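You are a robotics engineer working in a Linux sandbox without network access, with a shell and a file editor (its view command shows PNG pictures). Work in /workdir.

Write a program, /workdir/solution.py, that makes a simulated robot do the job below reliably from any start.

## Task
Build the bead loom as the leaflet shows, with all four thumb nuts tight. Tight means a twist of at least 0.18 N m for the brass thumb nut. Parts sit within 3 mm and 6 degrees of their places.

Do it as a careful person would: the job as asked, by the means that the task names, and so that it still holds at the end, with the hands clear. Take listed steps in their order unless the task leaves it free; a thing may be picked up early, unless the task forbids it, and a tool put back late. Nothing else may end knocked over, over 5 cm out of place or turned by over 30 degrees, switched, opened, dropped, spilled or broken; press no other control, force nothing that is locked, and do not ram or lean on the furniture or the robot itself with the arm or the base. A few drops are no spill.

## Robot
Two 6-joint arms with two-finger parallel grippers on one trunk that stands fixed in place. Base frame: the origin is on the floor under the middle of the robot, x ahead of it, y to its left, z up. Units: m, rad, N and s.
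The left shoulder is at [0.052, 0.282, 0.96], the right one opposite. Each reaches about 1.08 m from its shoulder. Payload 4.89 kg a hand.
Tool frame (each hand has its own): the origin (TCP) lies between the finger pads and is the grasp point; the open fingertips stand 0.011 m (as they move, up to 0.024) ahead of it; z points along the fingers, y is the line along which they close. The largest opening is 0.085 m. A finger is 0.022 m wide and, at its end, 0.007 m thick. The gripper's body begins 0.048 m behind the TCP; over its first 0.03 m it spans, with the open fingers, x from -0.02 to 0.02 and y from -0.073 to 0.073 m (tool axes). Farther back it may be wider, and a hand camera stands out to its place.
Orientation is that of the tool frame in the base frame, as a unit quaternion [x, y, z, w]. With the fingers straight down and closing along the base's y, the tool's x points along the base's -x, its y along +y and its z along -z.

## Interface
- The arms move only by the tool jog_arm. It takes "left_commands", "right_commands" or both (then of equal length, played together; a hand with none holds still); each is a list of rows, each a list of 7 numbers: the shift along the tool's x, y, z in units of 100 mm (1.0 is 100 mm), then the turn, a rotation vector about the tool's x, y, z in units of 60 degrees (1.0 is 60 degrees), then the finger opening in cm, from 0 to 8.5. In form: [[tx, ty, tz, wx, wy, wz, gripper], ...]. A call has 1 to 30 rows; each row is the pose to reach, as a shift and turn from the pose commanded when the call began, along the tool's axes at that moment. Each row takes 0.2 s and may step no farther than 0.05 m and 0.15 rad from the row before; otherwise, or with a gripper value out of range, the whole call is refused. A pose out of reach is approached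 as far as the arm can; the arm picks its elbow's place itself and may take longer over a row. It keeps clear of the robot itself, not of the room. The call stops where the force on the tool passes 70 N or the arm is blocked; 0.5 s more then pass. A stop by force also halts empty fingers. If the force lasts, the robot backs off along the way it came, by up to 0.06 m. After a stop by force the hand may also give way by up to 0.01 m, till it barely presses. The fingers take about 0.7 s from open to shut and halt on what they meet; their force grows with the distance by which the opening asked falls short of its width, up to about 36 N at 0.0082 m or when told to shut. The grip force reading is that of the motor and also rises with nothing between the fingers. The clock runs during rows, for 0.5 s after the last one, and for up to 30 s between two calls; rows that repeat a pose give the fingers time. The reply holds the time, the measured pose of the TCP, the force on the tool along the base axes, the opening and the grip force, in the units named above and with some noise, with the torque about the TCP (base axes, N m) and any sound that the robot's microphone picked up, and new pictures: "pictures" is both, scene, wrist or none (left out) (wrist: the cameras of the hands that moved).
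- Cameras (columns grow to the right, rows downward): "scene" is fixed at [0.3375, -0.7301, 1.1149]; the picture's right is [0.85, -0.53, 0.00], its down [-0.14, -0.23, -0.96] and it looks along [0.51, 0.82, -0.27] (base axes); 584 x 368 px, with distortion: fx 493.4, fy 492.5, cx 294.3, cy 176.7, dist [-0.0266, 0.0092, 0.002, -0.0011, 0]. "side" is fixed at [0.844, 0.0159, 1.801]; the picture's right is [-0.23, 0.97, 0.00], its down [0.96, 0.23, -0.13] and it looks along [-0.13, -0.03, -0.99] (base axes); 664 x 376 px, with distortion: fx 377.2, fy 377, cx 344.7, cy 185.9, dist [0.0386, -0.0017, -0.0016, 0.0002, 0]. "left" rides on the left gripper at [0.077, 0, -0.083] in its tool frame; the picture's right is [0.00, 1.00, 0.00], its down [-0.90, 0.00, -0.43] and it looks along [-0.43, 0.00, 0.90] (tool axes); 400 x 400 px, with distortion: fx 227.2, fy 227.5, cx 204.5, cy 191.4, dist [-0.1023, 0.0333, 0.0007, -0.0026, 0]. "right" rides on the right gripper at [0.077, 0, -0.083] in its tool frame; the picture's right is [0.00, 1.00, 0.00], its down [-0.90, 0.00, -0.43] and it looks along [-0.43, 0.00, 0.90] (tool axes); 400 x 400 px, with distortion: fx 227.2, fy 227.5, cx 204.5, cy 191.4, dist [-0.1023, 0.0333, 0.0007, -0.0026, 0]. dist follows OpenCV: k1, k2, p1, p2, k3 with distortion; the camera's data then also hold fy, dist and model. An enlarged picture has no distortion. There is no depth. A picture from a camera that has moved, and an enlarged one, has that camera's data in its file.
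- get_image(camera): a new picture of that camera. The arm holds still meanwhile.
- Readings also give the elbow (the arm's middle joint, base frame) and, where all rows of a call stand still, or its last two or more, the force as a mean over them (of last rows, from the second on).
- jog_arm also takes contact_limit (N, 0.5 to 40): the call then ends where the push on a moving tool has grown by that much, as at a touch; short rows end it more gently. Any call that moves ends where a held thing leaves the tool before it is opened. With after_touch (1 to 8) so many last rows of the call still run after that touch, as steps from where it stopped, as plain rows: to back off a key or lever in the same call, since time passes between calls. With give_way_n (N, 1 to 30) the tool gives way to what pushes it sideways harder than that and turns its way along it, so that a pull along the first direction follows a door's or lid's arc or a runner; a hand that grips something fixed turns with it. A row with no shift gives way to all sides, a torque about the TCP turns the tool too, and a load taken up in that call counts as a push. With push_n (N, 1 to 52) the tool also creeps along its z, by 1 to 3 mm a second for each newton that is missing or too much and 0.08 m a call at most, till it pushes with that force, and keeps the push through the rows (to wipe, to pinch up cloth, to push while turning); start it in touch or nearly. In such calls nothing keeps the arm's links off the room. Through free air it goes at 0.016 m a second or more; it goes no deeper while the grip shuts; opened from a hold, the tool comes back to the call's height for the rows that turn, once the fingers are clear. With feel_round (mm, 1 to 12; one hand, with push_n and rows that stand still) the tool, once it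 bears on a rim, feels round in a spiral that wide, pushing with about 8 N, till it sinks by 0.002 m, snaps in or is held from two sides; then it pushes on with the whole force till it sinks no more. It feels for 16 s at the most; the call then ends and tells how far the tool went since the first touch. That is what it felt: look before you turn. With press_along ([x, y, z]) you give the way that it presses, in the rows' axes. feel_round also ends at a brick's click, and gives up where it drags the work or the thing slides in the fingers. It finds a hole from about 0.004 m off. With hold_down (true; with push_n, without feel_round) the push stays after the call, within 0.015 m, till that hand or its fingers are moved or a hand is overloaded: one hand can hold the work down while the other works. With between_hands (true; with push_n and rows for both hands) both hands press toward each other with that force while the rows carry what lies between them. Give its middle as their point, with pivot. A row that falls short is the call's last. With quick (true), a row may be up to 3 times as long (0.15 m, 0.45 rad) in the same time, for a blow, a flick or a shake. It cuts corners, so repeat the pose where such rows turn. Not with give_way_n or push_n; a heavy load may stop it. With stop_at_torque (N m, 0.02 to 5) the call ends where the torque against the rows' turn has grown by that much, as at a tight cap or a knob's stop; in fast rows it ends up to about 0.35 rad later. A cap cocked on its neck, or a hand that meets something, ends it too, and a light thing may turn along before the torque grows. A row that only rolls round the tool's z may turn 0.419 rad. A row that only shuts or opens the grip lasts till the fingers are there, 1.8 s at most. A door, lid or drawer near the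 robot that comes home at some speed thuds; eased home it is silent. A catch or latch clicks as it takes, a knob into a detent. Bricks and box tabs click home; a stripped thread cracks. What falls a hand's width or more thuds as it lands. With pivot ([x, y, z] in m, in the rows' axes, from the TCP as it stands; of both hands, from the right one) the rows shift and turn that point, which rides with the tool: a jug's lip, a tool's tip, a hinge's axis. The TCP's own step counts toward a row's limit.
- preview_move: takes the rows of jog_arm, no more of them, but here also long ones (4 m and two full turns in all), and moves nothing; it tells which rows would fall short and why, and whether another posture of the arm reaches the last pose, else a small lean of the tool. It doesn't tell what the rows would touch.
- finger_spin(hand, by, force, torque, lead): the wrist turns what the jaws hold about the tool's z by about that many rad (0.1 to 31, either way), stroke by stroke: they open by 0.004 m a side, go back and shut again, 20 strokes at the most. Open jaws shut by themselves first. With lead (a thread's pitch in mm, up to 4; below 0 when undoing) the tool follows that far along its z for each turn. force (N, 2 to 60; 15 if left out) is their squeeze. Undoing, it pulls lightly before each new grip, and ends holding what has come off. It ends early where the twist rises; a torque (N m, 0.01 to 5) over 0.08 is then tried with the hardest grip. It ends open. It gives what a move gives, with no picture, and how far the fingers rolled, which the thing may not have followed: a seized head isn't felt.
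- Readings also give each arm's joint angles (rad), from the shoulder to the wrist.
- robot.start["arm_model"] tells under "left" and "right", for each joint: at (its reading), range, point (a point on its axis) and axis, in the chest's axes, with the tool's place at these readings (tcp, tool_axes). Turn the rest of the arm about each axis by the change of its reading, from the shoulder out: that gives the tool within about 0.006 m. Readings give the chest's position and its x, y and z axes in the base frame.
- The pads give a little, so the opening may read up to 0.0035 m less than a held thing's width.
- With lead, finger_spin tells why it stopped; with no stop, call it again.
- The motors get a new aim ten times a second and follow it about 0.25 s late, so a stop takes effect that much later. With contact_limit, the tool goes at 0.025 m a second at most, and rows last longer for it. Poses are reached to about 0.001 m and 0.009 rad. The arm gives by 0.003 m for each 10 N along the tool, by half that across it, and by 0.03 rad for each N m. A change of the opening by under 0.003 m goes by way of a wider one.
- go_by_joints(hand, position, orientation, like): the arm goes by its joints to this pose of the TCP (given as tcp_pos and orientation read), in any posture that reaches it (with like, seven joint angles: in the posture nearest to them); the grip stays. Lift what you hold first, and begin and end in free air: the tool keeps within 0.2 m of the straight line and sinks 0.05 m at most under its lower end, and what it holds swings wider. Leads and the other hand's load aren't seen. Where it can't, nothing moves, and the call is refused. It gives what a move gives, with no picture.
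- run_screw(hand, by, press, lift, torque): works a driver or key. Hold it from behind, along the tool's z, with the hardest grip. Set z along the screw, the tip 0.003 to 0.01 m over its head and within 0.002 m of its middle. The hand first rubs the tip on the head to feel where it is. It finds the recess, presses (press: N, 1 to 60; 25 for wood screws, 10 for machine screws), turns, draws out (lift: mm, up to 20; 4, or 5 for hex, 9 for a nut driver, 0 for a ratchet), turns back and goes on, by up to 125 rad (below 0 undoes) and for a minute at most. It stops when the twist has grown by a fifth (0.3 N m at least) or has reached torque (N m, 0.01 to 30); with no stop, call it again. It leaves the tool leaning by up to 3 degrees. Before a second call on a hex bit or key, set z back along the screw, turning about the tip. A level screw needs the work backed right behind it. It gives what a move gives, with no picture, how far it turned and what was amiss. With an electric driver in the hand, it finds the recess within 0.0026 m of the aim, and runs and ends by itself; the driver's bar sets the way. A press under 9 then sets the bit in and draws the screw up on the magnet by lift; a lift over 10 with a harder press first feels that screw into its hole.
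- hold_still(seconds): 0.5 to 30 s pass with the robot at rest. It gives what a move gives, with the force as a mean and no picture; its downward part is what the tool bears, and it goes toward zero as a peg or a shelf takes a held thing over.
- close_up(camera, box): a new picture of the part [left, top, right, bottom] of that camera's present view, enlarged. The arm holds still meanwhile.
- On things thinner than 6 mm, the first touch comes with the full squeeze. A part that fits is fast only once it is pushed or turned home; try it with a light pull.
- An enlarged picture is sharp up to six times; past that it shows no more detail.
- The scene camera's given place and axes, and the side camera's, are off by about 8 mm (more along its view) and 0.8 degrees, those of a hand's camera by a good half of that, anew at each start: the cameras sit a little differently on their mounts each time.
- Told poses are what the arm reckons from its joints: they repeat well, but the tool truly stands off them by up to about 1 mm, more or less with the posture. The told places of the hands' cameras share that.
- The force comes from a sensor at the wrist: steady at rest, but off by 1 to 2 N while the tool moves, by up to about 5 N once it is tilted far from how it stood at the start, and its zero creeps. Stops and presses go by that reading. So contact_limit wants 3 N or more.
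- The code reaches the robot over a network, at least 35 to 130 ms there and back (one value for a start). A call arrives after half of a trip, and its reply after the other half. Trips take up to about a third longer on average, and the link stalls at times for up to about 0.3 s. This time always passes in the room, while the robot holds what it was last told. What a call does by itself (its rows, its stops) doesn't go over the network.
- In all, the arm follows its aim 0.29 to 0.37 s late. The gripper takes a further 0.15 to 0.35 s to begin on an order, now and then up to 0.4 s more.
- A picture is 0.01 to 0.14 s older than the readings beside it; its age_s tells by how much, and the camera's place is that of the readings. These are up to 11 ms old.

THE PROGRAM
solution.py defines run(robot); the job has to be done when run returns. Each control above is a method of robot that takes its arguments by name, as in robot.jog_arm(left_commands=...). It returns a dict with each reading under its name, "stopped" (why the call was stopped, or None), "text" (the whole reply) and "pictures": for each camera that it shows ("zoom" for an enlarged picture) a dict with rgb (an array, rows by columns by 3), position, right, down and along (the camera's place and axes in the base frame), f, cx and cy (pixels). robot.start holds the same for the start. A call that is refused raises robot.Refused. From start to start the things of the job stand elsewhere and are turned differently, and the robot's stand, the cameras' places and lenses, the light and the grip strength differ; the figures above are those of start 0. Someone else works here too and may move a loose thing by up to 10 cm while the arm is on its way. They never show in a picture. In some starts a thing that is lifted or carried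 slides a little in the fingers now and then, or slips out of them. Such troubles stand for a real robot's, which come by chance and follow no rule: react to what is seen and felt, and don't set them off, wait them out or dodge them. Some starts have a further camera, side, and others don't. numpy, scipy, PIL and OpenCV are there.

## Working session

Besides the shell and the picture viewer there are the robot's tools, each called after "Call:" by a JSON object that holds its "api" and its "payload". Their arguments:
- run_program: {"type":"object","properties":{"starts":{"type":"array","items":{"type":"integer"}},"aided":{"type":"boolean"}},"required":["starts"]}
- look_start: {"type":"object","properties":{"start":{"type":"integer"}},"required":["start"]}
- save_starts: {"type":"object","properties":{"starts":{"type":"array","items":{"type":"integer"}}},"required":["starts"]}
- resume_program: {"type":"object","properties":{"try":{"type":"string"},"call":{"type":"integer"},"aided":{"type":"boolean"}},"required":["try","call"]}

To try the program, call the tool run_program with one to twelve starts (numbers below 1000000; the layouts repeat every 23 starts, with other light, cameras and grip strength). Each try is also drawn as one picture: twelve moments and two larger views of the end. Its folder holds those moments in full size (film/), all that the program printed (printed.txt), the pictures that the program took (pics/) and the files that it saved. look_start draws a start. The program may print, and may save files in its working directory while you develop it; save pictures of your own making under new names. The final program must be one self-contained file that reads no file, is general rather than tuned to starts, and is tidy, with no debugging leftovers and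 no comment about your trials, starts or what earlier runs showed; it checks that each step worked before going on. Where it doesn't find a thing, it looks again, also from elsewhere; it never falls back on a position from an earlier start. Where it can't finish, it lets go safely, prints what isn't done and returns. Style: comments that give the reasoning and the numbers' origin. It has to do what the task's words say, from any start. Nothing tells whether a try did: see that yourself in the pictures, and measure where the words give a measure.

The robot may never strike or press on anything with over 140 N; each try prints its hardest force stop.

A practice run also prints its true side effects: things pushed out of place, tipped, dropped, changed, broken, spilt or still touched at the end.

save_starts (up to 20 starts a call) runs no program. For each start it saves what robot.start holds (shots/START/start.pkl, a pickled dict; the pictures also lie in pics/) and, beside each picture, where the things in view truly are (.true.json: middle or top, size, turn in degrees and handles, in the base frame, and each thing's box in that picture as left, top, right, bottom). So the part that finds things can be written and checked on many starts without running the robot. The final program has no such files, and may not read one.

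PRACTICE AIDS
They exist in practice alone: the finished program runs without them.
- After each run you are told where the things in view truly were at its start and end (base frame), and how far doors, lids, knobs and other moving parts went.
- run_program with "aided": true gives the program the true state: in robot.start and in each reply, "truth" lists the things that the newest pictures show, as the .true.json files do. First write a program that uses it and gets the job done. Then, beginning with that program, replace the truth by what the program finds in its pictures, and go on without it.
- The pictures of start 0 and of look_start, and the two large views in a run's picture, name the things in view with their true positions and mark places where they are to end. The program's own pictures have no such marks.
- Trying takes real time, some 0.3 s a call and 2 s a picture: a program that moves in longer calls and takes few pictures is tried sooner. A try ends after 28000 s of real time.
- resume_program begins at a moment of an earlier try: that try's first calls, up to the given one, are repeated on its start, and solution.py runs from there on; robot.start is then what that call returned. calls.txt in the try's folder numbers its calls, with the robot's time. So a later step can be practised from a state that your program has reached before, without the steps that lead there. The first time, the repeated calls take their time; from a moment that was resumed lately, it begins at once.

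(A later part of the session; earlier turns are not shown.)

```bash
cd /workdir; cat src/f_arm.py src/g_plan.py
```

```text
# ---------------------------------------------------------------- arms
DOWN = pose(axes=np.diag([-1.0, 1.0, -1.0]))  # fingers down, the hand camera toward the robot
OPEN = 85 * MM
ROLL_LIMIT = 2.95  # the last joint ends at 3.05 rad


class Trouble(Exception):
    """A step did not go as planned; the job looks again and makes a new attempt."""


def yaw_and_lean(tool):
    """Split a tool pose into a yaw about the vertical and a lean of the fingers that turns along with it."""
    lean = turn_between(-Z, tool[:3, 2])
    yaw = heading(-lean.T @ tool[:3, 0])
    return yaw, turn(-yaw * Z) @ turn_vector(lean)


class Arm:
    """One arm. Rows count from the commanded pose, which the robot never tells, so `aim` keeps track of it."""

    def __init__(self, robot, readings, name):
        self.robot, self.readings, self.name = robot, readings, name
        model = robot.start["arm_model"][name]
        points, axes = np.array(model["point"]), np.array(model["axis"])
        hinge, wrist = axes[1], axes[5] * ((points[6] - points[5]) @ axes[5])
        self.shoulder = np.array(robot.start["chest position"]) + points[0]
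        self.span = sum(np.linalg.norm(np.cross(points[b] - points[a], hinge)) for a, b in ((1, 3), (3, 4)))
        self.offset = (points[5] - points[0]) @ hinge
        self.wrist_link = np.linalg.norm(wrist)
        self.tool_length = np.linalg.norm(model["tcp"] - points[5] - wrist)
        self.home = pose(self.shoulder + (0.4, 0, 0.05)) @ DOWN  # folded up, clear of the other arm's reach
        self.aim, self.opening = self.tool, OPEN
        self.camera = Camera()
        self.first_view = View(robot.start["pictures"][name], self.camera, [self.hand])
        self.mount = inverse(self.tool) @ self.first_view.told
        self.pads = self.first_view, Thing(make_pads(self.width), self.tool)
        find_pads(*self.pads)

    @property
    def tool(self):
        return pose(self.read("tcp_pos"), Rotation.from_quat(self.read("orientation")).as_matrix())

    @property
    def width(self):
        return float(self.read("grip_width"))

    @property
    def hand(self):
        return Thing(make_hand(round(self.width / MM)), self.tool)

    def read(self, key):
        return np.array(self.readings[f"{self.name}_{key}"])

    def call(self, control, **arguments):
        try:
            reply = control(**arguments)
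        except self.robot.Refused as refusal:
            raise Trouble(f"the robot refused a call ({refusal})") from None
        self.readings.update(reply)
        return reply

    def posture(self, tool):
        """Spare reach, roll of the last joint and nearness to the wrist's singularity at a tool pose."""
        fingers = tool[:3, 2]
        wrist = tool[:3, 3] - self.tool_length * fingers - self.shoulder
        bearing = heading(wrist) - np.arcsin(np.clip(self.offset / np.hypot(*wrist[:2]), -1, 1))
        hinge = np.array([-np.sin(bearing), np.cos(bearing), 0])
        link = unit(np.cross(fingers, hinge))
        stretch = np.linalg.norm(np.cross(wrist - self.wrist_link * link, hinge))
        roll = np.arctan2(np.cross(link, tool[:3, 0]) @ fingers, -link @ tool[:3, 0])
        return min(self.span - stretch, stretch - 0.25), roll, abs(fingers @ hinge)

    def spare(self, *tools):
        """The least spare reach over some tool poses; below 0 where a joint does not allow one."""
        postures = [self.posture(tool) for tool in tools]
        return min(reach if abs(roll) < ROLL_LIMIT and sideways < 0.9 else -1 for reach, roll, sideways in postures)

    def rolled(self, tool, roll):
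        """The tool pose turned about its fingers until the last joint stands at this angle."""
        return tool @ spin(Z, self.posture(tool)[1] - roll)

    def route(self, start, goal, step):
        """Poses along a straight line, gently started and ended, rolling the way that the joint allows."""
        (yaw, lean), (end_yaw, end_lean) = yaw_and_lean(start), yaw_and_lean(goal)
        way = goal[:3, 3] - start[:3, 3]
        nearest = (end_yaw - yaw + np.pi) % (2 * np.pi) - np.pi
        options = []
        for sweep in (nearest, nearest - np.copysign(2 * np.pi, nearest)):
            rows = max(np.linalg.norm(way) / step, (abs(sweep) + np.linalg.norm(end_lean - lean)) / 0.14)
            count = int(np.ceil(1.25 * rows + 1e-6))
            t = np.arange(1, count + 1) / count
            poses = [pose(start[:3, 3] + s * way, turn((yaw + s * sweep) * Z) @ turn(lean + s * (end_lean - lean)))
                     @ DOWN for s in t - 0.25 * np.sin(2 * np.pi * t) / (2 * np.pi)]
            rolls = np.unwrap([self.posture(p)[1] for p in (start, *poses)])
            options.append((max(np.abs(rolls).max(), ROLL_LIMIT + 0.08), poses))
        return min(options, key=lambda option: option[0])[1]

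    def play(self, poses, openings=None, **options):
        """Send up to 30 tool poses as one call. Returns why the arm stopped early, or None."""
        openings = [self.opening] * len(poses) if openings is None else openings
        start, rows, rotation = self.aim, [], np.zeros(3)
        for target, opening in zip(poses, openings):
            step = inverse(start) @ target
            short = turn_vector(step)  # past half a turn, the long way round is the one that follows on
            rotation = min(short, short - 2 * np.pi * unit(short), key=lambda v: np.linalg.norm(v - rotation))
            rows.append([*map(float, step[:3, 3] / 0.1), *map(float, rotation / (np.pi / 3)), float(opening * 100)])
        stopped = self.call(self.robot.jog_arm, **{f"{self.name}_commands": rows}, **options)["stopped"]
        self.aim, self.opening = poses[-1], openings[-1]
        if "push_n" in options or (stopped and "contact_limit" in options):
            # The aim stays on the line of the rows or of the push, as far along as the tool got.
            way = Z if "push_n" in options else unit((self.aim - start)[:3, 3])
            self.aim = pose(way * ((self.tool - self.aim)[:3, 3] @ way)) @ self.aim
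        elif stopped:
            self.aim = self.tool
        return stopped

    def move(self, *goals, opening=None, step=0.045):
        """Go through poses in free air, pausing at each so that no corner is cut."""
        self.opening = self.opening if opening is None else opening
        poses, start = [], self.aim
        for goal in goals:
            if not np.allclose(goal, start, atol=1e-5):
                poses += [*self.route(start, goal, step), goal]
            start = goal
        for first in range(0, len(poses), 30):
            if stopped := self.play(poses[first:first + 30]):
                raise Trouble(f"the {self.name} arm was stopped ({stopped})")
        error = inverse(self.aim) @ self.tool
        if np.linalg.norm(error[:3, 3]) > 8 * MM:
            self.aim = self.tool
            raise Trouble(f"the {self.name} arm did not arrive")
        if poses:  # the joints land up to 1 mm off, at random; a running mean of the readings keeps the aim true
            self.aim = self.aim @ pose(0.2 * error[:3, 3], turn(0.2 * turn_vector(error)))

    def grip(self, opening):
        """Open or shut the fingers where the hand stands. Returns the width that they reach."""
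        self.play([self.aim], [opening])
        return self.width

    def feel(self, goal, step, limit=4):
        """Creep straight toward a pose until the tool touches something. Returns the distance that is left.

        The arm stops 0.3 s late and gives 0.3 mm a newton, so each mm of `step` adds 5 N to the touch.
        """
        way = (goal - self.aim)[:3, 3]
        count = min(int(np.linalg.norm(way) / step) + 1, 30)
        self.play([pose(-way * k / count) @ goal for k in reversed(range(count))], contact_limit=limit)
        return float((goal - self.aim)[:3, 3] @ unit(way))

    def look(self, target=None, radius=0.0, others=()):
        """A picture from the hand's camera; given a point, an enlarged one of what lies within a radius of it."""
        if target is None:
            picture = self.call(self.robot.get_image, camera=self.name)["pictures"][self.name]
        else:
            view = copy.copy(self.first_view)
            view.told = self.tool @ self.mount
            half = min(radius * view.focal[0] / np.linalg.norm(target - view.eye), view.size.min() / 2 - 1)
            middle = np.clip(view.project(target), half, view.size - half)
            box = [round(value) for value in (*(middle - half), *(middle + half))]
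            picture = self.call(self.robot.close_up, camera=self.name, box=box)["pictures"]["zoom"]
        view = View(picture, self.camera, [self.hand, *others])
        view.told = self.tool @ self.mount  # the picture's own pose strays from the tool's by 3 mm as the wrist rolls
        return view

    def viewpoint(self, target, distance, yaw, slant):
        """The tool pose in reach that comes nearest to seeing a point from this distance, yaw and slant."""
        options = itertools.product((0, 0.15, 0.3, 0.45, 0.6), (0, 0.3, -0.3, 0.6, -0.6, 0.9, -0.9), (1, 0.85, 1.2))
        for more, aside, scale in sorted(options, key=lambda o: o[0] + 0.4 * abs(o[1]) + abs(o[2] - 1)):
            sight = spin(Z, yaw + aside) @ spin(Y, -slant - more) @ pose(axes=np.column_stack([Y, X, -Z]))
            tool = pose(target) @ sight @ shift(z=-distance * scale) @ inverse(self.mount)
            if self.spare(tool) > 0.012 and tool[2, 3] > target[2] + 0.135:
                return tool
        return None


# ---------------------------------------------------------------- planning
# How a part is gripped from above, in mm: its width between the pads, then the choices, the preferred one
# first: the openings, the offsets along its length, and how far the fingertips reach below its middle.
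GRASPS = {
    DISH: (56, (75, 67), (0, 15, -15, 28, -28), (6, 3)),
    SIDE: (16, (40, 27), (0, 12, -12, 25, -25), (0, -10)),
    RAIL: (16, (36, 27), (0, 12, -12, 25, -25), (2.5,)),
    ROLLER: (21.6, (40, 32), (0, 8, -8), (7,)),
    COIL: (12.8, (32, 24), (0, 8, -8), (5, 3.5)),
    NUT: (25.6, (42, 35), (0,), (2,)),
}
LYING_SIDE = (50, (66, 58), (45, -45, 60, -60), (4, -3.5))  # off its middle, which the other hand needs
RELEASE = 10 * MM  # how much the fingers open to let go
TRAVEL = 97 * MM  # above the felt: 8 mm over a nut on the finished loom
NO_PLAN = (np.inf, None)

# The tool's pose on the part, the part's width there, the opening to approach with, and a cost.
Grip = namedtuple("Grip", "frame width opening cost")
# An arm's tool poses for taking a part and for setting it down.
Transfer = namedtuple("Transfer", "arm part grip pick drop")


def by_cost(options):
    return sorted(options, key=lambda option: option[0])


@lru_cache(maxsize=None)
def grips(shape, lying=False):
    """The ways to hold a part, the best first. A lean about the closing axis gains reach or room."""
    found = []
    for lean in (0,) if lying else (0, 0.15, -0.15, 0.3, -0.3, 0.45, -0.45):
        if shape is BASE:  # by a stud, with the pads facing the middle, so that they bear its weight squarely
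            width, openings = 6, (30,)
            spots = [(0, shift(x * MM, y * MM, 38 * MM) @ spin(Z, heading((x, y)) + np.pi / 2 + flip))
                     for (x, y), flip in itertools.product(STUDS, (0, np.pi))]
        else:
            width, openings, offsets, depths = LYING_SIDE if lying else GRASPS[shape]
            turns = [spin(X, -np.pi / 2) @ flip for flip in likenesses(shape)] if lying else [np.eye(4)]
            spots = [(0.01 * abs(offset) + 0.4 * rank, turned @ shift(offset * MM, 0, -depth * MM))
                     for turned in turns for offset in offsets for rank, depth in enumerate(depths)]
        for (cost, spot), (rank, opening) in itertools.product(spots, enumerate(openings)):
            frame = spot @ spin(Y, lean) @ DOWN @ shift(z=-fingertip(width * MM))
            found.append(Grip(frame, width * MM, opening * MM, cost + 0.3 * rank + abs(lean)))
    return sorted(found, key=lambda grip: grip.cost)


@lru_cache(maxsize=None)
def likenesses(shape):
    """The turns that leave a part looking the same."""
    count = {NUT: 24, BASE: 1}.get(shape, 2)
    rolls = (0, 0.25, -0.25) if shape in (ROLLER, COIL) else (0,)
    return [spin(Z, 2 * np.pi * k / count) @ spin(X, roll) for k in range(count) for roll in rolls]


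def motion(shape, old, new):
    """The motion that takes a part from one pose to another, without a turn about an axis that it is round about."""
    axis = {NUT: 2, ROLLER: 0, COIL: 0}.get(shape)
    if axis is None:
        return new @ inverse(old)
    before, after = old[:3, axis], new[:3, axis]
    return pose(new[:3, 3], turn_between(before, after * np.sign(before @ after))) @ pose(-old[:3, 3])


def tilt(frame):
    return angle_between(frame[:3, 2], Z)


class Site:
    """What is known of the work place, and the plans that follow from it."""

    def __init__(self, bench, arms):
        self.bench, self.arms = bench, arms
        self.base, self.filled, self.loose = None, (), []

    @property
    def loom(self):
        return Thing(make_loom(self.filled), self.base.frame)

    def slot(self, index):
        return self.base.frame @ PLACES[index].frame

    def unfill(self, index):
        self.filled = tuple(other for other in self.filled if other != index)

    def things(self, without=None):
        """All that is in the way, but for one part."""
        loom = [] if without is self.base else [self.loom]
        return [*self.bench.fixed, *loom, *(part for part in self.loose if part is not without)]

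    def raised(self, tool, shape=None, grip=None):
        """The tool pose raised, where needed, until the fingertips and a held part are at travel height."""
        lowest = apply(tool, fingertip(0) * Z)[2]
        if shape is not None:
            lowest = min(lowest, apply(tool @ inverse(grip.frame), shape.corners)[:, 2].min())
        return shift(z=max(0, self.bench.frame[2, 3] + TRAVEL - lowest)) @ tool

    def best_tool(self, arm, part, frame, grip, opening, bound=np.inf):
        """Cost and pose of the best way for an arm to have this grip on a part that stands at `frame`."""
        shape, options = part.shape, []
        for likeness in likenesses(shape):
            tool = frame @ likeness @ grip.frame
            lean = angle_between(tool[:3, 2], -Z)
            spare = arm.spare(tool, self.raised(tool, *(() if shape is BASE else (shape, grip))))
            if spare > 2 * MM and lean < 0.8:
                options.append((2 * lean ** 2 + max(0, 0.6 - spare / 0.02) + 0.1 * abs(arm.posture(tool)[1]), tool))
        best, others = (bound, None), self.things(without=part)
        for cost, tool in by_cost(options):
            if cost >= best[0]:
                break
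            shut, opened = (Thing(make_hand(round(width / MM)), tool) for width in (grip.width, opening))
            # Shut fingers reach lower, and may come nearer: that touch is from above, where it is felt in time.
            if shut.room(others, 2 * MM) > 1.4 * MM:
                room = opened.room([*others, Thing(shape, tool @ inverse(grip.frame))], 4 * MM)
                cost += 1 - room / (4 * MM)
                if room > 1.4 * MM and cost < best[0]:
                    best = (cost, tool)
        return best if best[1] is not None else NO_PLAN

    def plan(self, part, goal, bound=np.inf, arms=None, upright=False):
        """Cost and details of the best transfer of a part to a goal, if there is one that costs less than `bound`."""
        best = (bound, None)
        for grip, arm in itertools.product(grips(part.shape), arms or self.arms):
            left = best[0] - grip.cost
            if left <= 0:
                break
            if upright and angle_between(grip.frame[:3, 2], -Z) > 0.01:
                continue
            cost, pick = self.best_tool(arm, part, part.frame, grip, grip.opening, left)
            if pick is not None:
                more, drop = self.best_tool(arm, part, goal, grip, grip.width + RELEASE, left - cost)
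                if drop is not None:
                    best = (grip.cost + cost + more, Transfer(arm, part, grip, pick, drop))
        return best if best[1] is not None else NO_PLAN

    def plan_fitting(self, part, index, bound=np.inf):
        """A nut is screwed on by rolling the tool, so it must lie flat and be held along its axis."""
        if tilt(part.frame) > (0.1 if part.shape is NUT else 0.6):
            return NO_PLAN
        return self.plan(part, self.slot(index), bound, upright=part.shape is NUT)

    def free_spots(self, part, near, reserved=()):
        """Level places on the felt or on the table beside it with room for the fingers round a part, nearest first."""
        shape, bench = part.shape, self.bench
        others = [thing for thing in (*self.things(without=part), *reserved) if thing not in (bench.board, bench.table)]
        crowd = cKDTree(np.concatenate([apply(thing.frame, thing.shape.skin)[:, :2] for thing in others]))
        # The fingers need 22 mm at the middle of its long sides, or all round a nut; 10 mm do elsewhere.
        probes = shape.skin[shape.skin[:, 2] == shape.high[2]]
        needed = np.where(np.abs(probes[:, 0]) < 25 * MM, 22 * MM, 10 * MM)
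        cells = itertools.product(np.arange(-0.14, 0.11, 0.01), np.arange(-0.5, 0.51, 0.02), (0, np.pi / 2))
        frames = [bench.frame @ shift(x, y) @ spin(Z, yaw) for x, y, yaw in cells if yaw == 0 or shape is not NUT]
        for frame in sorted(frames, key=lambda frame: np.linalg.norm(frame[:3, 3] - near)):
            outline = apply(frame, shape.corners + 8 * MM * np.sign(shape.corners))
            ground = bench.ground(outline)
            if np.ptp(ground) == 0 and bench.on_table(outline).all():
                if (crowd.query(apply(frame, probes)[:, :2], distance_upper_bound=0.03)[0] > needed).all():
                    yield at_height(frame, ground[0] - shape.low[2])

    def can_take(self, part):
        return any(self.best_tool(arm, part, part.frame, grip, grip.opening)[1] is not None
                   for grip, arm in itertools.product(grips(part.shape), self.arms))

    def plan_parking(self, part, index=None, reserved=()):
        """A transfer to a free spot; with `index`, to one from which the part can then go into that place."""
        for spot in self.free_spots(part, part.position, reserved) if self.can_take(part) else ():
            if index is not None:
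                actual, part.frame = part.frame, spot
                onward = self.plan_fitting(part, index, bound=3)[1]
                part.frame = actual
                if onward is None:
                    continue
            if transfer := self.plan(part, spot, bound=4)[1]:
                return transfer
        return None

    def plan_drop(self, held, goals):
        """The tool pose that sets down a held part at the first of the goals that its arm and grip allow."""
        for goal in goals:
            drop = self.best_tool(held.arm, held.part, goal, held.grip, held.grip.width + RELEASE)[1]
            if drop is not None:
                return drop
        return None

    def plan_hand_over(self, part):
        """For a side that lies flat: the giver's transfer to a pose in the air, and the taker's from there.

        No single hand can stand it up: the one that spans its height has a finger under it when it is upright.
        So it is rolled by 45 degrees, and the two hands meet on it, each leaning toward its own shoulder.
        """
        best, upright = NO_PLAN, grips(SIDE)[0]
        meetings = [(apply(self.bench.frame, (-0.1, y, 0.14)), aside, flip) for y in np.arange(-0.3, 0.31, 0.1)
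                    for aside in (0, 0.35, -0.35) for flip in likenesses(SIDE)]
        for (giver, taker), first in itertools.product((self.arms, self.arms[::-1]), grips(SIDE, lying=True)):
            cost, pick = self.best_tool(giver, part, part.frame, first, first.opening)
            for point, aside, flip in meetings if first.cost + cost < best[0] else ():
                # The taker grips 20 mm to the other side of the middle, which leaves 25 mm between the hands.
                second = upright._replace(frame=shift(-20 * MM * np.sign(first.frame[0, 3])) @ flip @ upright.frame)
                toward = turn(aside * Z) @ unit(np.cross(Z, point)) * np.sign(taker.shoulder[1])
                top, face = unit(Z + toward), unit(Z - toward)
                meeting = pose(point, np.column_stack([np.cross(face, top), face, top]))
                give, take = meeting @ first.frame, meeting @ second.frame
                blind = take[:3, 0] @ (give - take)[:3, 3] > 0  # the giver's hand is before the taker's camera
                total = (first.cost + cost + abs(point[1]) + 0.5 * abs(aside) + 0.3 * blind
                         + 0.2 * (abs(giver.posture(give)[1]) + abs(taker.posture(take)[1])))
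                if total < best[0] and min(giver.spare(give), taker.spare(take)) > 0.01:
                    best = (total, (Transfer(giver, part, first, pick, give), Transfer(taker, part, second, take, None)))
        return best[1]

    def sweep(self, goal):
        """The room that the base takes on its way to a goal."""
        start, yaw = self.base.frame, turn_vector(goal @ inverse(self.base.frame))[2]
        return [Thing(BASE, pose((1 - t) * start[:3, 3] + t * goal[:3, 3], turn(t * yaw * Z) @ start[:3, :3]))
                for t in (1, 0.5, 0.1)]

    def blockers(self, goal):
        sweep = self.sweep(goal)
        return [part for part in self.loose if part.room(sweep) < 10 * MM]

    def best_stand(self):
        """Where the base should stand, so that for each part one arm reaches both it and the far studs from above.

        The studs take a side with the TCP 143 mm over the felt; the racks leave room from y = -22 to 34 mm.
        """
        def shortfall(arm, point):
            return max(0, 0.6 - arm.posture(pose(point) @ DOWN)[0] / 0.01)

        def strain(frame):
            rows = [apply(frame, (0, y * MM, 0.143)) for y in (-40, 40)]
            at_loom = np.array([max(shortfall(arm, row) for row in rows) for arm in self.arms])
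            return 0.5 * (at_parts + at_loom).min(axis=1).sum()

        at_parts = np.array([[shortfall(arm, part.position + 0.12 * Z) for arm in self.arms] for part in self.loose])
        along = np.sign(self.base.frame[:3, 0] @ self.bench.frame[:3, 1]) * np.pi / 2
        best = (strain(self.base.frame), None)
        for x, y in itertools.product(np.arange(-0.105, 0.07, 0.01), np.arange(-0.022, 0.035, 0.014)):
            goal = self.bench.frame @ shift(x, y) @ spin(Z, along)
            cost = 1 + strain(goal) + 3 * gap(self.base.frame, goal)[0] + 5 * abs(y)
            if cost < best[0]:
                best = min(best, (cost + 0.4 * len(self.blockers(goal)), goal), key=lambda option: option[0])
        return best[1]
```

```bash
cd /workdir; cat src/h_job.py
```

```text
# ---------------------------------------------------------------- the job
# For each half of the board: the point looked at, the camera's distance, its yaw and its slant.
VIEWPOINTS = [((-0.02, 0.36), 0.33, 0.0, 0.35), ((0.0, 0.24), 0.3, 0.8, 0.25), ((-0.02, 0.19), 0.33, 0.0, 0.35),
              ((-0.02, 0.02), 0.33, 0.0, 0.35), ((0.0, 0.1), 0.3, -1.0, 0.3)]
TABLE_HEIGHTS = np.arange(0.69, 0.82, 0.015)
ZOOM = {NUT: 0.04, ROLLER: 0.07, COIL: 0.07, DISH: 0.085}  # radius of the enlarged picture of a part
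SEATED = 2.3 * MM  # half of the 5 mm by which a rail stands high when it hangs on the studs' shoulders
PITCH = 1 * MM
STROKE = 5.7  # rad: the last joint's travel from +2.85 to -2.85
TIGHT = 0.27  # N m: half as much again as is asked for
TROUBLES = 14  # attempts that may go wrong before the job is given up


class Job:
    def __init__(self, robot):
        readings = dict(robot.start)
        self.robot, self.arms = robot, [Arm(robot, readings, name) for name in ("left", "right")]
        self.site, self.surveys, self.tight = None, 0, set()
        self.held = {}  # for each arm that holds a part, its transfer

    # ------------------------------------------------------------ looking
    def find_bench(self):
        """Find the board roughly in the first pictures, then survey it and fit it with the cameras' mounts."""
        hands = [arm.hand for arm in self.arms]
        views = [View(picture, None, hands) for picture in self.robot.start["pictures"].values()]
        board = find_board(views, TABLE_HEIGHTS)
        for bearing, arm in itertools.product((0.0, 0.6, 1.2), self.arms):
            yaw = bearing * np.sign(arm.shoulder[1])
            tool = arm.viewpoint(at_height(spin(Z, yaw) @ shift(0.75), 0.75)[:3, 3], 0.55, yaw, 0.5)
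            if board is None and tool is not None:
                self.make_way(arm)
                arm.move(tool)
                views.append(arm.look())
                board = find_board(views, TABLE_HEIGHTS)
        if board is None:
            raise Trouble("the board was not found")
        views = self.survey(board.frame)
        board = find_board(views, TABLE_HEIGHTS) or board
        frames = []
        for arm in self.arms:
            if own := [view for view in views if view.camera is arm.camera]:
                fit(board, own, FREE * [3, 3, 3, 0, 0, 0.5], (20, 16, 10, 5, 3), pads=arm.pads)
                arm.camera.learn_felt(own)
                frames.append(board.frame)
        if board.support < 0.4:
            raise Trouble("the board's edges were not found")
        self.site = Site(Bench(pose(np.mean(frames, axis=0)[:3, 3], board.frame[:3, :3])), self.arms)
        return views

    def survey(self, board):
        """Pictures of the whole board. Each survey looks from other angles, in case of glare or a hidden part."""
        twist = (0, 0.35, -0.35)[self.surveys % 3]
        self.surveys += 1
        views = []
        for side in (1, -1):
            arm = max(self.arms, key=lambda arm: arm.posture(board @ shift(0, 0.3 * side, 0.15) @ DOWN)[0])
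            self.make_way(arm)
            for (x, y), distance, yaw, slant in VIEWPOINTS:
                tool = arm.viewpoint(apply(board, (x, y * side, 0)), distance,
                                     heading(board[:, 0]) + side * (yaw + twist), slant + abs(twist) / 3)
                if tool is not None:
                    arm.move(self.raised(arm), tool)
                    views.append(arm.look())
        return views

    def take_stock(self, views):
        """Find the base and every part that is not yet in the loom, looking again while some are missing."""
        site = self.site
        for attempt in range(3):
            if attempt or not views:
                views = [*views, *self.survey(site.bench.frame)]
            site.loose = []
            if not self.find_base(views):
                continue
            shape = PLACES[min(len(site.filled), len(PLACES) - 1)].shape
            for index in self.open_places(shape):  # a part that slips out over its place can drop into it
                if self.sits_in(index, views) > 0.45:
                    site.filled += (index,)
            for shape in (SIDE, DISH, RAIL, ROLLER, COIL, NUT):
                if count := len(self.open_places(shape)):
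                    site.loose += site.bench.search(shape, count, views, [site.loom, *site.loose])
            if len(site.loose) + len(site.filled) == len(PLACES):
                return
        if site.base is None:
            raise Trouble("the base was not found")

    def find_base(self, views):
        site = self.site
        if site.base is not None and self.refit_loom(views) > 0.55:
            return True
        for base in site.bench.search(BASE, 1, views, []):
            if site.base is not None and base.frame[:3, 0] @ site.base.frame[:3, 0] < 0:
                base.frame = base.frame @ spin(Z, np.pi)
            site.base = base
            return self.refit_loom(views) > 0.4
        return False

    def refit_loom(self, views, others=()):
        """Follow the loom, which is light and shifts by a mm or two as it is worked on. Returns the support."""
        loom = self.site.loom
        fit(loom, views, LEVEL / 2, (5, 1.5, 1, 0.6), [*others, *self.site.loose])
        if loom.support > 0.4:
            self.site.base.frame = loom.frame
        return loom.support

    def open_places(self, shape):
        return [index for index, place in enumerate(PLACES) if place.shape is shape and index not in self.site.filled]

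    def sits_in(self, index, views):
        """How well, from 0 to 1, the pictures show a part in this place; a nut may stand anywhere on its stud."""
        site, shape = self.site, PLACES[index].shape
        part, others = Thing(shape, site.slot(index)), [site.loom]
        freedom = np.array([2, 2, 4 if shape is NUT else 1.5, 0, 0, 20]) * MM
        fit(part, views, freedom, (3, 1.5, 1, 0.6), others)
        return part.support * np.sqrt(stands_out(part, views, others))

    # ------------------------------------------------------------ moving
    def raised(self, arm, tool=None):
        """A tool pose, or the present one, raised to travel height with whatever the arm holds."""
        tool, held = arm.aim if tool is None else tool, self.held.get(arm)
        if self.site is None:
            return tool
        return self.site.raised(tool, *((held.part.shape, held.grip) if held else ()))

    def travel(self, arm, goal, opening=None):
        self.make_way(arm)
        arm.move(self.raised(arm), self.raised(arm, goal), goal, opening=opening)

    def send_home(self, arm):
        if gap(arm.aim, arm.home)[0] > 0.01:
            arm.move(self.raised(arm), arm.home)

    def make_way(self, arm):
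        self.send_home(self.arms[arm is self.arms[0]])

    def check_hold(self, arm):
        held = self.held[arm]
        if abs(arm.width - held.grip.width) > 2.5 * MM:
            raise Trouble(f"the {held.part.shape.name} is not between the fingers")

    def take(self, transfer, pick):
        """Feel the last way to a part and grip it."""
        arm, part, grip = transfer[:3]
        if arm.feel(pick, 4 * MM) > 2.5 * MM:
            raise Trouble(f"the fingers touched something on their way to the {part.shape.name}")
        if abs(arm.grip(0) - grip.width) > 2.5 * MM:
            arm.grip(grip.opening)
            raise Trouble(f"the fingers did not close squarely on the {part.shape.name}")
        x, _, z = (inverse(pick) @ arm.tool)[:3, 3]  # the pads centre the part only along the closing axis
        self.held[arm] = transfer._replace(grip=grip._replace(frame=grip.frame @ shift(x, 0, z)))

    def sight(self, arm, part):
        """Look at a part from where the hand stands above it. Returns the pose that it is seen at."""
        site, shape = self.site, part.shape
        view = arm.look(part.position, ZOOM[shape]) if shape in ZOOM else arm.look()
        seen = site.bench.refine(part, [view], [thing for thing in site.things(part) if thing not in site.bench.fixed])
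        if seen.support < 0.35:
            raise Trouble(f"the {shape.name} is not where it was expected")
        return seen.frame

    def fetch(self, transfer):
        """Look at a part from just above, take it and lift it clear. False if it lies otherwise than planned for."""
        arm, part, grip, pick, _ = transfer
        top = apply(part.frame, part.shape.corners)[:, 2].max()
        depth = (top - apply(pick, fingertip(grip.opening) * Z)[2]) / -pick[2, 2]
        self.travel(arm, pick @ shift(z=-depth - 20 * MM), grip.opening)
        expected, part.frame = part.frame, self.sight(arm, part)
        change = motion(part.shape, expected, part.frame)
        distance, angle = gap(expected, change @ expected)
        if distance > 6 * MM or angle > 0.1:
            return False
        arm.move(change @ pick @ shift(z=-depth - 5 * MM))
        self.take(transfer, change @ pick)
        arm.move(shift(z=12 * MM) @ arm.aim, step=0.008)  # slowly, off its pegs or out of its cradle
        self.check_hold(arm)
        return True

    def see_held(self, arm, view, others=()):
        """Where a held part is: as it was gripped, unless the picture shows that it slid or swung between the pads."""
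        held, trials = self.held[arm], []
        for freedom, reaches in (((2, 0.7, 0.3, 0, 2, 8), (3, 1.5, 1, 0.6)), ((8, 0.7, 8, 0, 150, 8), (10, 4, 2, 1, 0.6))):
            part = Thing(held.part.shape, arm.tool @ inverse(held.grip.frame))
            fit(part, [view], np.kron(np.eye(2), arm.tool[:3, :3]) * freedom * MM, reaches, others)
            trials.append(part)
        part = trials[bool(trials[1].support > trials[0].support + 0.12)]
        if part.support < 0.3:
            raise Trouble(f"the {part.shape.name} has shifted in the fingers")
        return part

    def let_go(self, arm):
        """Open a little, draw the fingers back along themselves and rise to travel height."""
        self.held.pop(arm, None)
        if arm.opening < arm.width - 2 * MM:
            arm.grip(min(arm.width + RELEASE, OPEN))
        clear = arm.aim @ shift(z=-0.025)
        arm.move(clear, self.raised(arm, clear))

    def set_down(self, arm, drop):
        """Put what an arm holds on a level spot."""
        _, part, grip, _, _ = self.held[arm]
        if part.shape is BASE:  # it hangs by one stud, so it is kept low all the way
            arm.move(at_height(drop, arm.aim[2, 3]), step=0.02)
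        else:
            self.travel(arm, self.raised(arm, drop))
        if arm.feel(shift(z=6 * MM) @ drop, 5 * MM) < MM:
            arm.feel(shift(z=-4 * MM) @ drop, 2 * MM)
        self.let_go(arm)
        frame = drop @ inverse(grip.frame)
        part.frame = pose(frame[:3, 3], tidy_axes(part.shape, frame[:3, :3]))
        part.frame = self.sight(arm, part)

    def relocate(self, transfer):
        if self.fetch(transfer):
            self.set_down(transfer.arm, transfer.drop)

    def stand_up(self, giving, taking, index):
        """Pass a side that lies flat from one hand to the other, then fit it or set it down upright."""
        if not self.fetch(giving):
            return
        giver, taker, site = giving.arm, taking.arm, self.site
        self.travel(giver, giving.drop)
        taker.move(taking.pick @ shift(z=-0.12), taking.pick @ shift(z=-0.045), opening=taking.grip.opening)
        side = self.see_held(giver, taker.look(others=[giver.hand]))
        pick = side.frame @ taking.grip.frame
        taker.move(pick @ shift(z=-0.03))
        self.take(taking, pick)
        del self.held[giver]
        giver.grip(giving.grip.opening)
        giver.move(giver.aim @ shift(z=-0.06))
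        self.send_home(giver)
        self.check_hold(taker)
        drop = site.plan_drop(taking, [site.slot(index)])
        if drop is None:
            self.put_aside(taker)
        else:
            self.insert(taking._replace(drop=drop), index)

    def put_aside(self, arm):
        """Set down a held part on a free spot nearby, or else where it was taken from."""
        held = self.held[arm]
        arm.move(*([] if held.part.shape is BASE else [self.raised(arm)]), step=0.015)
        drop = self.site.plan_drop(held, self.site.free_spots(held.part, arm.aim[:3, 3]))
        self.set_down(arm, held.pick if drop is None else drop)

    # ------------------------------------------------------------ fitting
    def align(self, arm, on_base):
        """The tool pose that brings the held part to this pose on the base.

        The part and the loom are measured in one picture, so that the camera's and the arm's errors cancel.
        """
        site = self.site
        self.check_hold(arm)
        view = arm.look()
        close = arm.look(arm.tool[:3, 3] + 0.02 * arm.tool[:3, 2], ZOOM[NUT]) if self.held[arm].part.shape is NUT else view
        part = self.see_held(arm, close)
        if self.refit_loom([view], [part]) < 0.4:
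            raise Trouble("the loom is not where it was expected")
        return motion(part.shape, part.frame, site.base.frame @ on_base) @ arm.tool

    def wiggle(self, arm, radius):
        """Circle with a light push, rocking a little, so that holes find their studs and pins their notches."""
        swings = [(min(1, k / 6, (18 - k) / 2), 0.9 * k) for k in range(1, 19)]
        poses = [shift(size * radius * np.cos(phase), size * radius * np.sin(phase)) @ arm.aim
                 @ spin(arm.aim[2, :3], 8 * size * radius * np.sin(phase / 2.5)) for size, phase in swings]
        arm.play(poses, push_n=4, press_along=[float(-value) for value in arm.aim[2, :3]])

    def seat(self, arm, drop, entry):
        """Lower the held part into its place, slowly wherever it may meet something. True once it is seated."""
        def height():
            return arm.tool[2, 3] - drop[2, 3]

        stages = [(-4 * MM, 1.5 * MM)]
        if entry > 25 * MM:  # the studs' tips and their shoulders 11 mm below come first, then a free stretch
            stages = [(entry - 19 * MM, 2 * MM), (5 * MM, 5 * MM), *stages]
        arm.move(shift(z=entry + 4 * MM) @ drop)
        for radius in (0, 1.5 * MM, 2 * MM):
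            if radius:
                self.wiggle(arm, radius)
            for level, step in stages:
                if height() > max(level + MM, SEATED) and arm.feel(shift(z=level) @ drop, step) > 0.8 * MM:
                    break
            self.check_hold(arm)
            if height() < SEATED:
                return True
        return False

    def insert(self, transfer, index):
        """Bring the held part over its place, line it up, seat it, let go and see that it is there."""
        arm, part, grip, _, drop = transfer
        site, place = self.site, PLACES[index]
        on_base = inverse(site.base.frame) @ drop @ inverse(grip.frame)
        for _ in range(3):
            self.travel(arm, self.raised(arm, drop))
            drop = self.align(arm, on_base)
            if self.seat(arm, drop, place.entry):
                break
            arm.move(self.raised(arm), step=0.015)
        else:
            raise Trouble(f"the {part.shape.name} does not go into its place")
        self.let_go(arm)
        site.loose.remove(part)
        views = [arm.look()]
        self.refit_loom(views, [Thing(part.shape, site.slot(index))])
        if self.sits_in(index, views) < 0.25:
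            raise Trouble(f"the {part.shape.name} is not seen in its place")
        site.filled += (index,)

    # ------------------------------------------------------------ nuts
    def start_nut(self, transfer, index):
        """Set the held nut on its stud's tip and screw it on."""
        arm, part, _, _, drop = transfer
        site, entry = self.site, PLACES[index].entry
        # Seen from 28 mm over the stud, the nut does not hide the stud's tip from the camera.
        self.travel(arm, shift(z=entry + 28 * MM) @ arm.rolled(drop, STROKE / 2))
        drop = self.align(arm, PLACES[index].frame)
        if angle_between(drop[:3, 2], -Z) > 0.06:
            raise Trouble("the nut has tilted in the fingers")
        arm.move(shift(z=entry + 4 * MM) @ drop)
        arm.feel(shift(z=entry - 5 * MM) @ drop, 1 * MM)
        self.check_hold(arm)
        height = arm.tool[2, 3] - drop[2, 3]
        if height > entry + 2.5 * MM:
            raise Trouble("the nut does not sit on its stud")
        del self.held[arm]
        site.loose.remove(part)
        site.filled += (index,)
        self.screw(arm, index, height)

    def resume_nut(self, index):
        """Take hold of a nut that is on its stud but not yet tight, and screw it on."""
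        grip = grips(NUT)[0]
        arm = max(self.arms, key=lambda arm: arm.posture(self.nut_tool(arm, index, 0))[0])
        self.travel(arm, self.nut_tool(arm, index, 0.035), grip.opening)
        self.refit_loom([arm.look()])
        height = self.nut_height(arm, index)
        if arm.feel(self.nut_tool(arm, index, height), 3 * MM) > 2.5 * MM:
            raise Trouble("the fingers touched something on their way to the nut")
        self.screw(arm, index, height)

    def nut_tool(self, arm, index, height):
        """The tool pose on a nut this high above its seat, with the whole stroke of the last joint before it."""
        return arm.rolled(pose(self.site.slot(index)[:3, 3] + height * Z) @ grips(NUT)[0].frame, STROKE / 2)

    def nut_height(self, arm, index):
        """How high above its seat an enlarged picture shows the nut."""
        site = self.site
        nut = Thing(NUT, shift(z=2 * MM) @ site.slot(index))
        views = [arm.look(nut.position, ZOOM[NUT])]
        rest = Thing(make_loom(tuple(other for other in site.filled if other != index)), site.base.frame)
        fit(nut, views, np.array([0.5, 0.5, 4, 0, 0, 0]) * MM, (6, 1.5, 1, 0.6), [rest])
        if nut.support < 0.3:
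            site.unfill(index)
            raise Trouble("the nut is not seen on its stud")
        return nut.position[2] - site.slot(index)[2, 3]

    def stroke(self, arm, index, angle, rows, sink, opening, twist):
        """Grip the nut and turn it clockwise about its stud, sinking with it. True if the twist was reached."""
        axis = pose(self.site.slot(index)[:3, 3])
        poses = [shift(z=-sink * t) @ axis @ spin(Z, -angle * t) @ inverse(axis) @ arm.aim
                 for t in np.arange(rows + 1) / rows]
        stopped = arm.play(poses, [opening] * len(poses), stop_at_torque=twist)
        if abs(arm.width - grips(NUT)[0].width) > 2.5 * MM:
            self.site.unfill(index)
            raise Trouble("the nut came off its stud")
        if stopped and "torque" not in stopped:
            raise Trouble(f"the {arm.name} arm was stopped ({stopped})")
        return bool(stopped)

    def screw(self, arm, index, height):
        """Run a nut down stroke by stroke, from this height above its seat, and tighten it."""
        width, lead, down = grips(NUT)[0].width, PITCH * STROKE / (2 * np.pi), False
        for count in range(15):  # 7 mm of thread take 8 strokes
            if down:  # slowly and with the full grip, as the twist now grows by 0.5 N m a radian
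                if self.stroke(arm, index, 1.1, 29, 0, 0, TIGHT):
                    break
                down = False
            else:
                # The first stroke also presses the nut onto the thread. With half the full grip,
                # the pads slip before the delay of the stop can overtighten it.
                sink = np.clip(height, 0, lead + MM * (count == 0))
                down = self.stroke(arm, index, STROKE, 14, sink, width - 4.5 * MM, 0.12)
                height -= sink
            start = self.nut_tool(arm, index, height)
            back = STROKE / 2 - arm.posture(arm.aim)[1]
            poses = [arm.aim, *(start @ spin(Z, angle) for angle in np.linspace(back, 0, int(back / 0.41) + 2)[1:])]
            arm.play(poses, [width + 9 * MM] * len(poses))
        else:
            raise Trouble("the nut does not get tight")
        self.let_go(arm)
        self.refit_loom([arm.look()])
        if self.nut_height(arm, index) > 3 * MM:
            raise Trouble("the nut is not down on the rail")
        self.tight.add(index)

    # ------------------------------------------------------------ the steps
    def step(self):
        """Do the next thing that the leaflet calls for, or what has to be done to make it possible."""
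        site = self.site
        for index in site.filled:
            if PLACES[index].shape is NUT and index not in self.tight:
                return self.resume_nut(index)
        if not site.filled and (stand := site.best_stand()) is not None:
            return self.move_base(stand)
        shape = PLACES[len(site.filled)].shape
        # The place that is hardest to reach goes first, while there is a choice of parts.
        index = min(self.open_places(shape),
                    key=lambda index: max(arm.posture(pose(site.slot(index)[:3, 3]) @ DOWN)[0] for arm in self.arms))
        parts = [part for part in site.loose if part.shape is shape]
        best = NO_PLAN
        for part in parts:
            best = min(best, site.plan_fitting(part, index, best[0]), key=lambda plan: plan[0])
        if transfer := best[1]:
            if self.fetch(transfer):
                (self.start_nut if shape is NUT else self.insert)(transfer, index)
            return None
        for part in parts:
            if shape is SIDE and tilt(part.frame) > 1 and (transfers := site.plan_hand_over(part)):
                return self.stand_up(*transfers, index)
            if transfer := site.plan_parking(part, index):
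                return self.relocate(transfer)
        for part, other in itertools.product(parts, site.loose):  # clear away what crowds it
            if other is not part and other.room([part], 0.03) < 25 * MM and (transfer := site.plan_parking(other)):
                return self.relocate(transfer)
        raise Trouble(f"no {shape.name} was found that can be taken")

    def move_base(self, stand):
        """Clear the way for the base, one part at a time, then bring it within reach."""
        site = self.site
        blockers = site.blockers(stand)
        for part in blockers:
            if transfer := site.plan_parking(part, reserved=site.sweep(stand)):
                return self.relocate(transfer)
        if not blockers and (transfer := site.plan(site.base, stand)[1]):
            return self.relocate(transfer)
        raise Trouble("the base cannot be brought within reach")

    def free_hands(self):
        """Get both hands clear of the work, the empty one first, setting down safely what they hold."""
        self.held = {arm: held for arm, held in self.held.items() if arm.width > 3 * MM}
        for arm in sorted(self.arms, key=lambda arm: arm in self.held):
            if arm in self.held:
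                self.put_aside(arm)
            elif gap(arm.aim, arm.home)[0] > 0.01:
                self.let_go(arm)
            self.send_home(arm)

    def build(self):
        if self.site is None:
            self.take_stock(self.find_bench())
        else:
            self.take_stock([])
        for _ in range(60):  # 13 parts, of which each may need moving aside and a second look
            if len(self.tight) == len(STUDS):
                return
            self.step()
        raise Trouble("the work does not get on")

    def left_to_do(self):
        filled = self.site.filled if self.site else ()
        return [f"{place.shape.name} not {'tight' if index in filled else 'fitted'}" for index, place in enumerate(PLACES)
                if index not in (self.tight if place.shape is NUT else filled)]


def run(robot):
    job = Job(robot)
    for _ in range(TROUBLES):
        try:
            job.free_hands()
            job.build()
            break
        except Trouble as trouble:
            print(f"Trouble: {trouble}.")
    for _ in range(3):
        try:
            job.free_hands()
            break
        except Trouble as trouble:
            print(f"Trouble: {trouble}.")
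    undone = job.left_to_do()
    print("Not done: " + ", ".join(undone) + "." if undone else "The loom is built and all four nuts are tight.")
```

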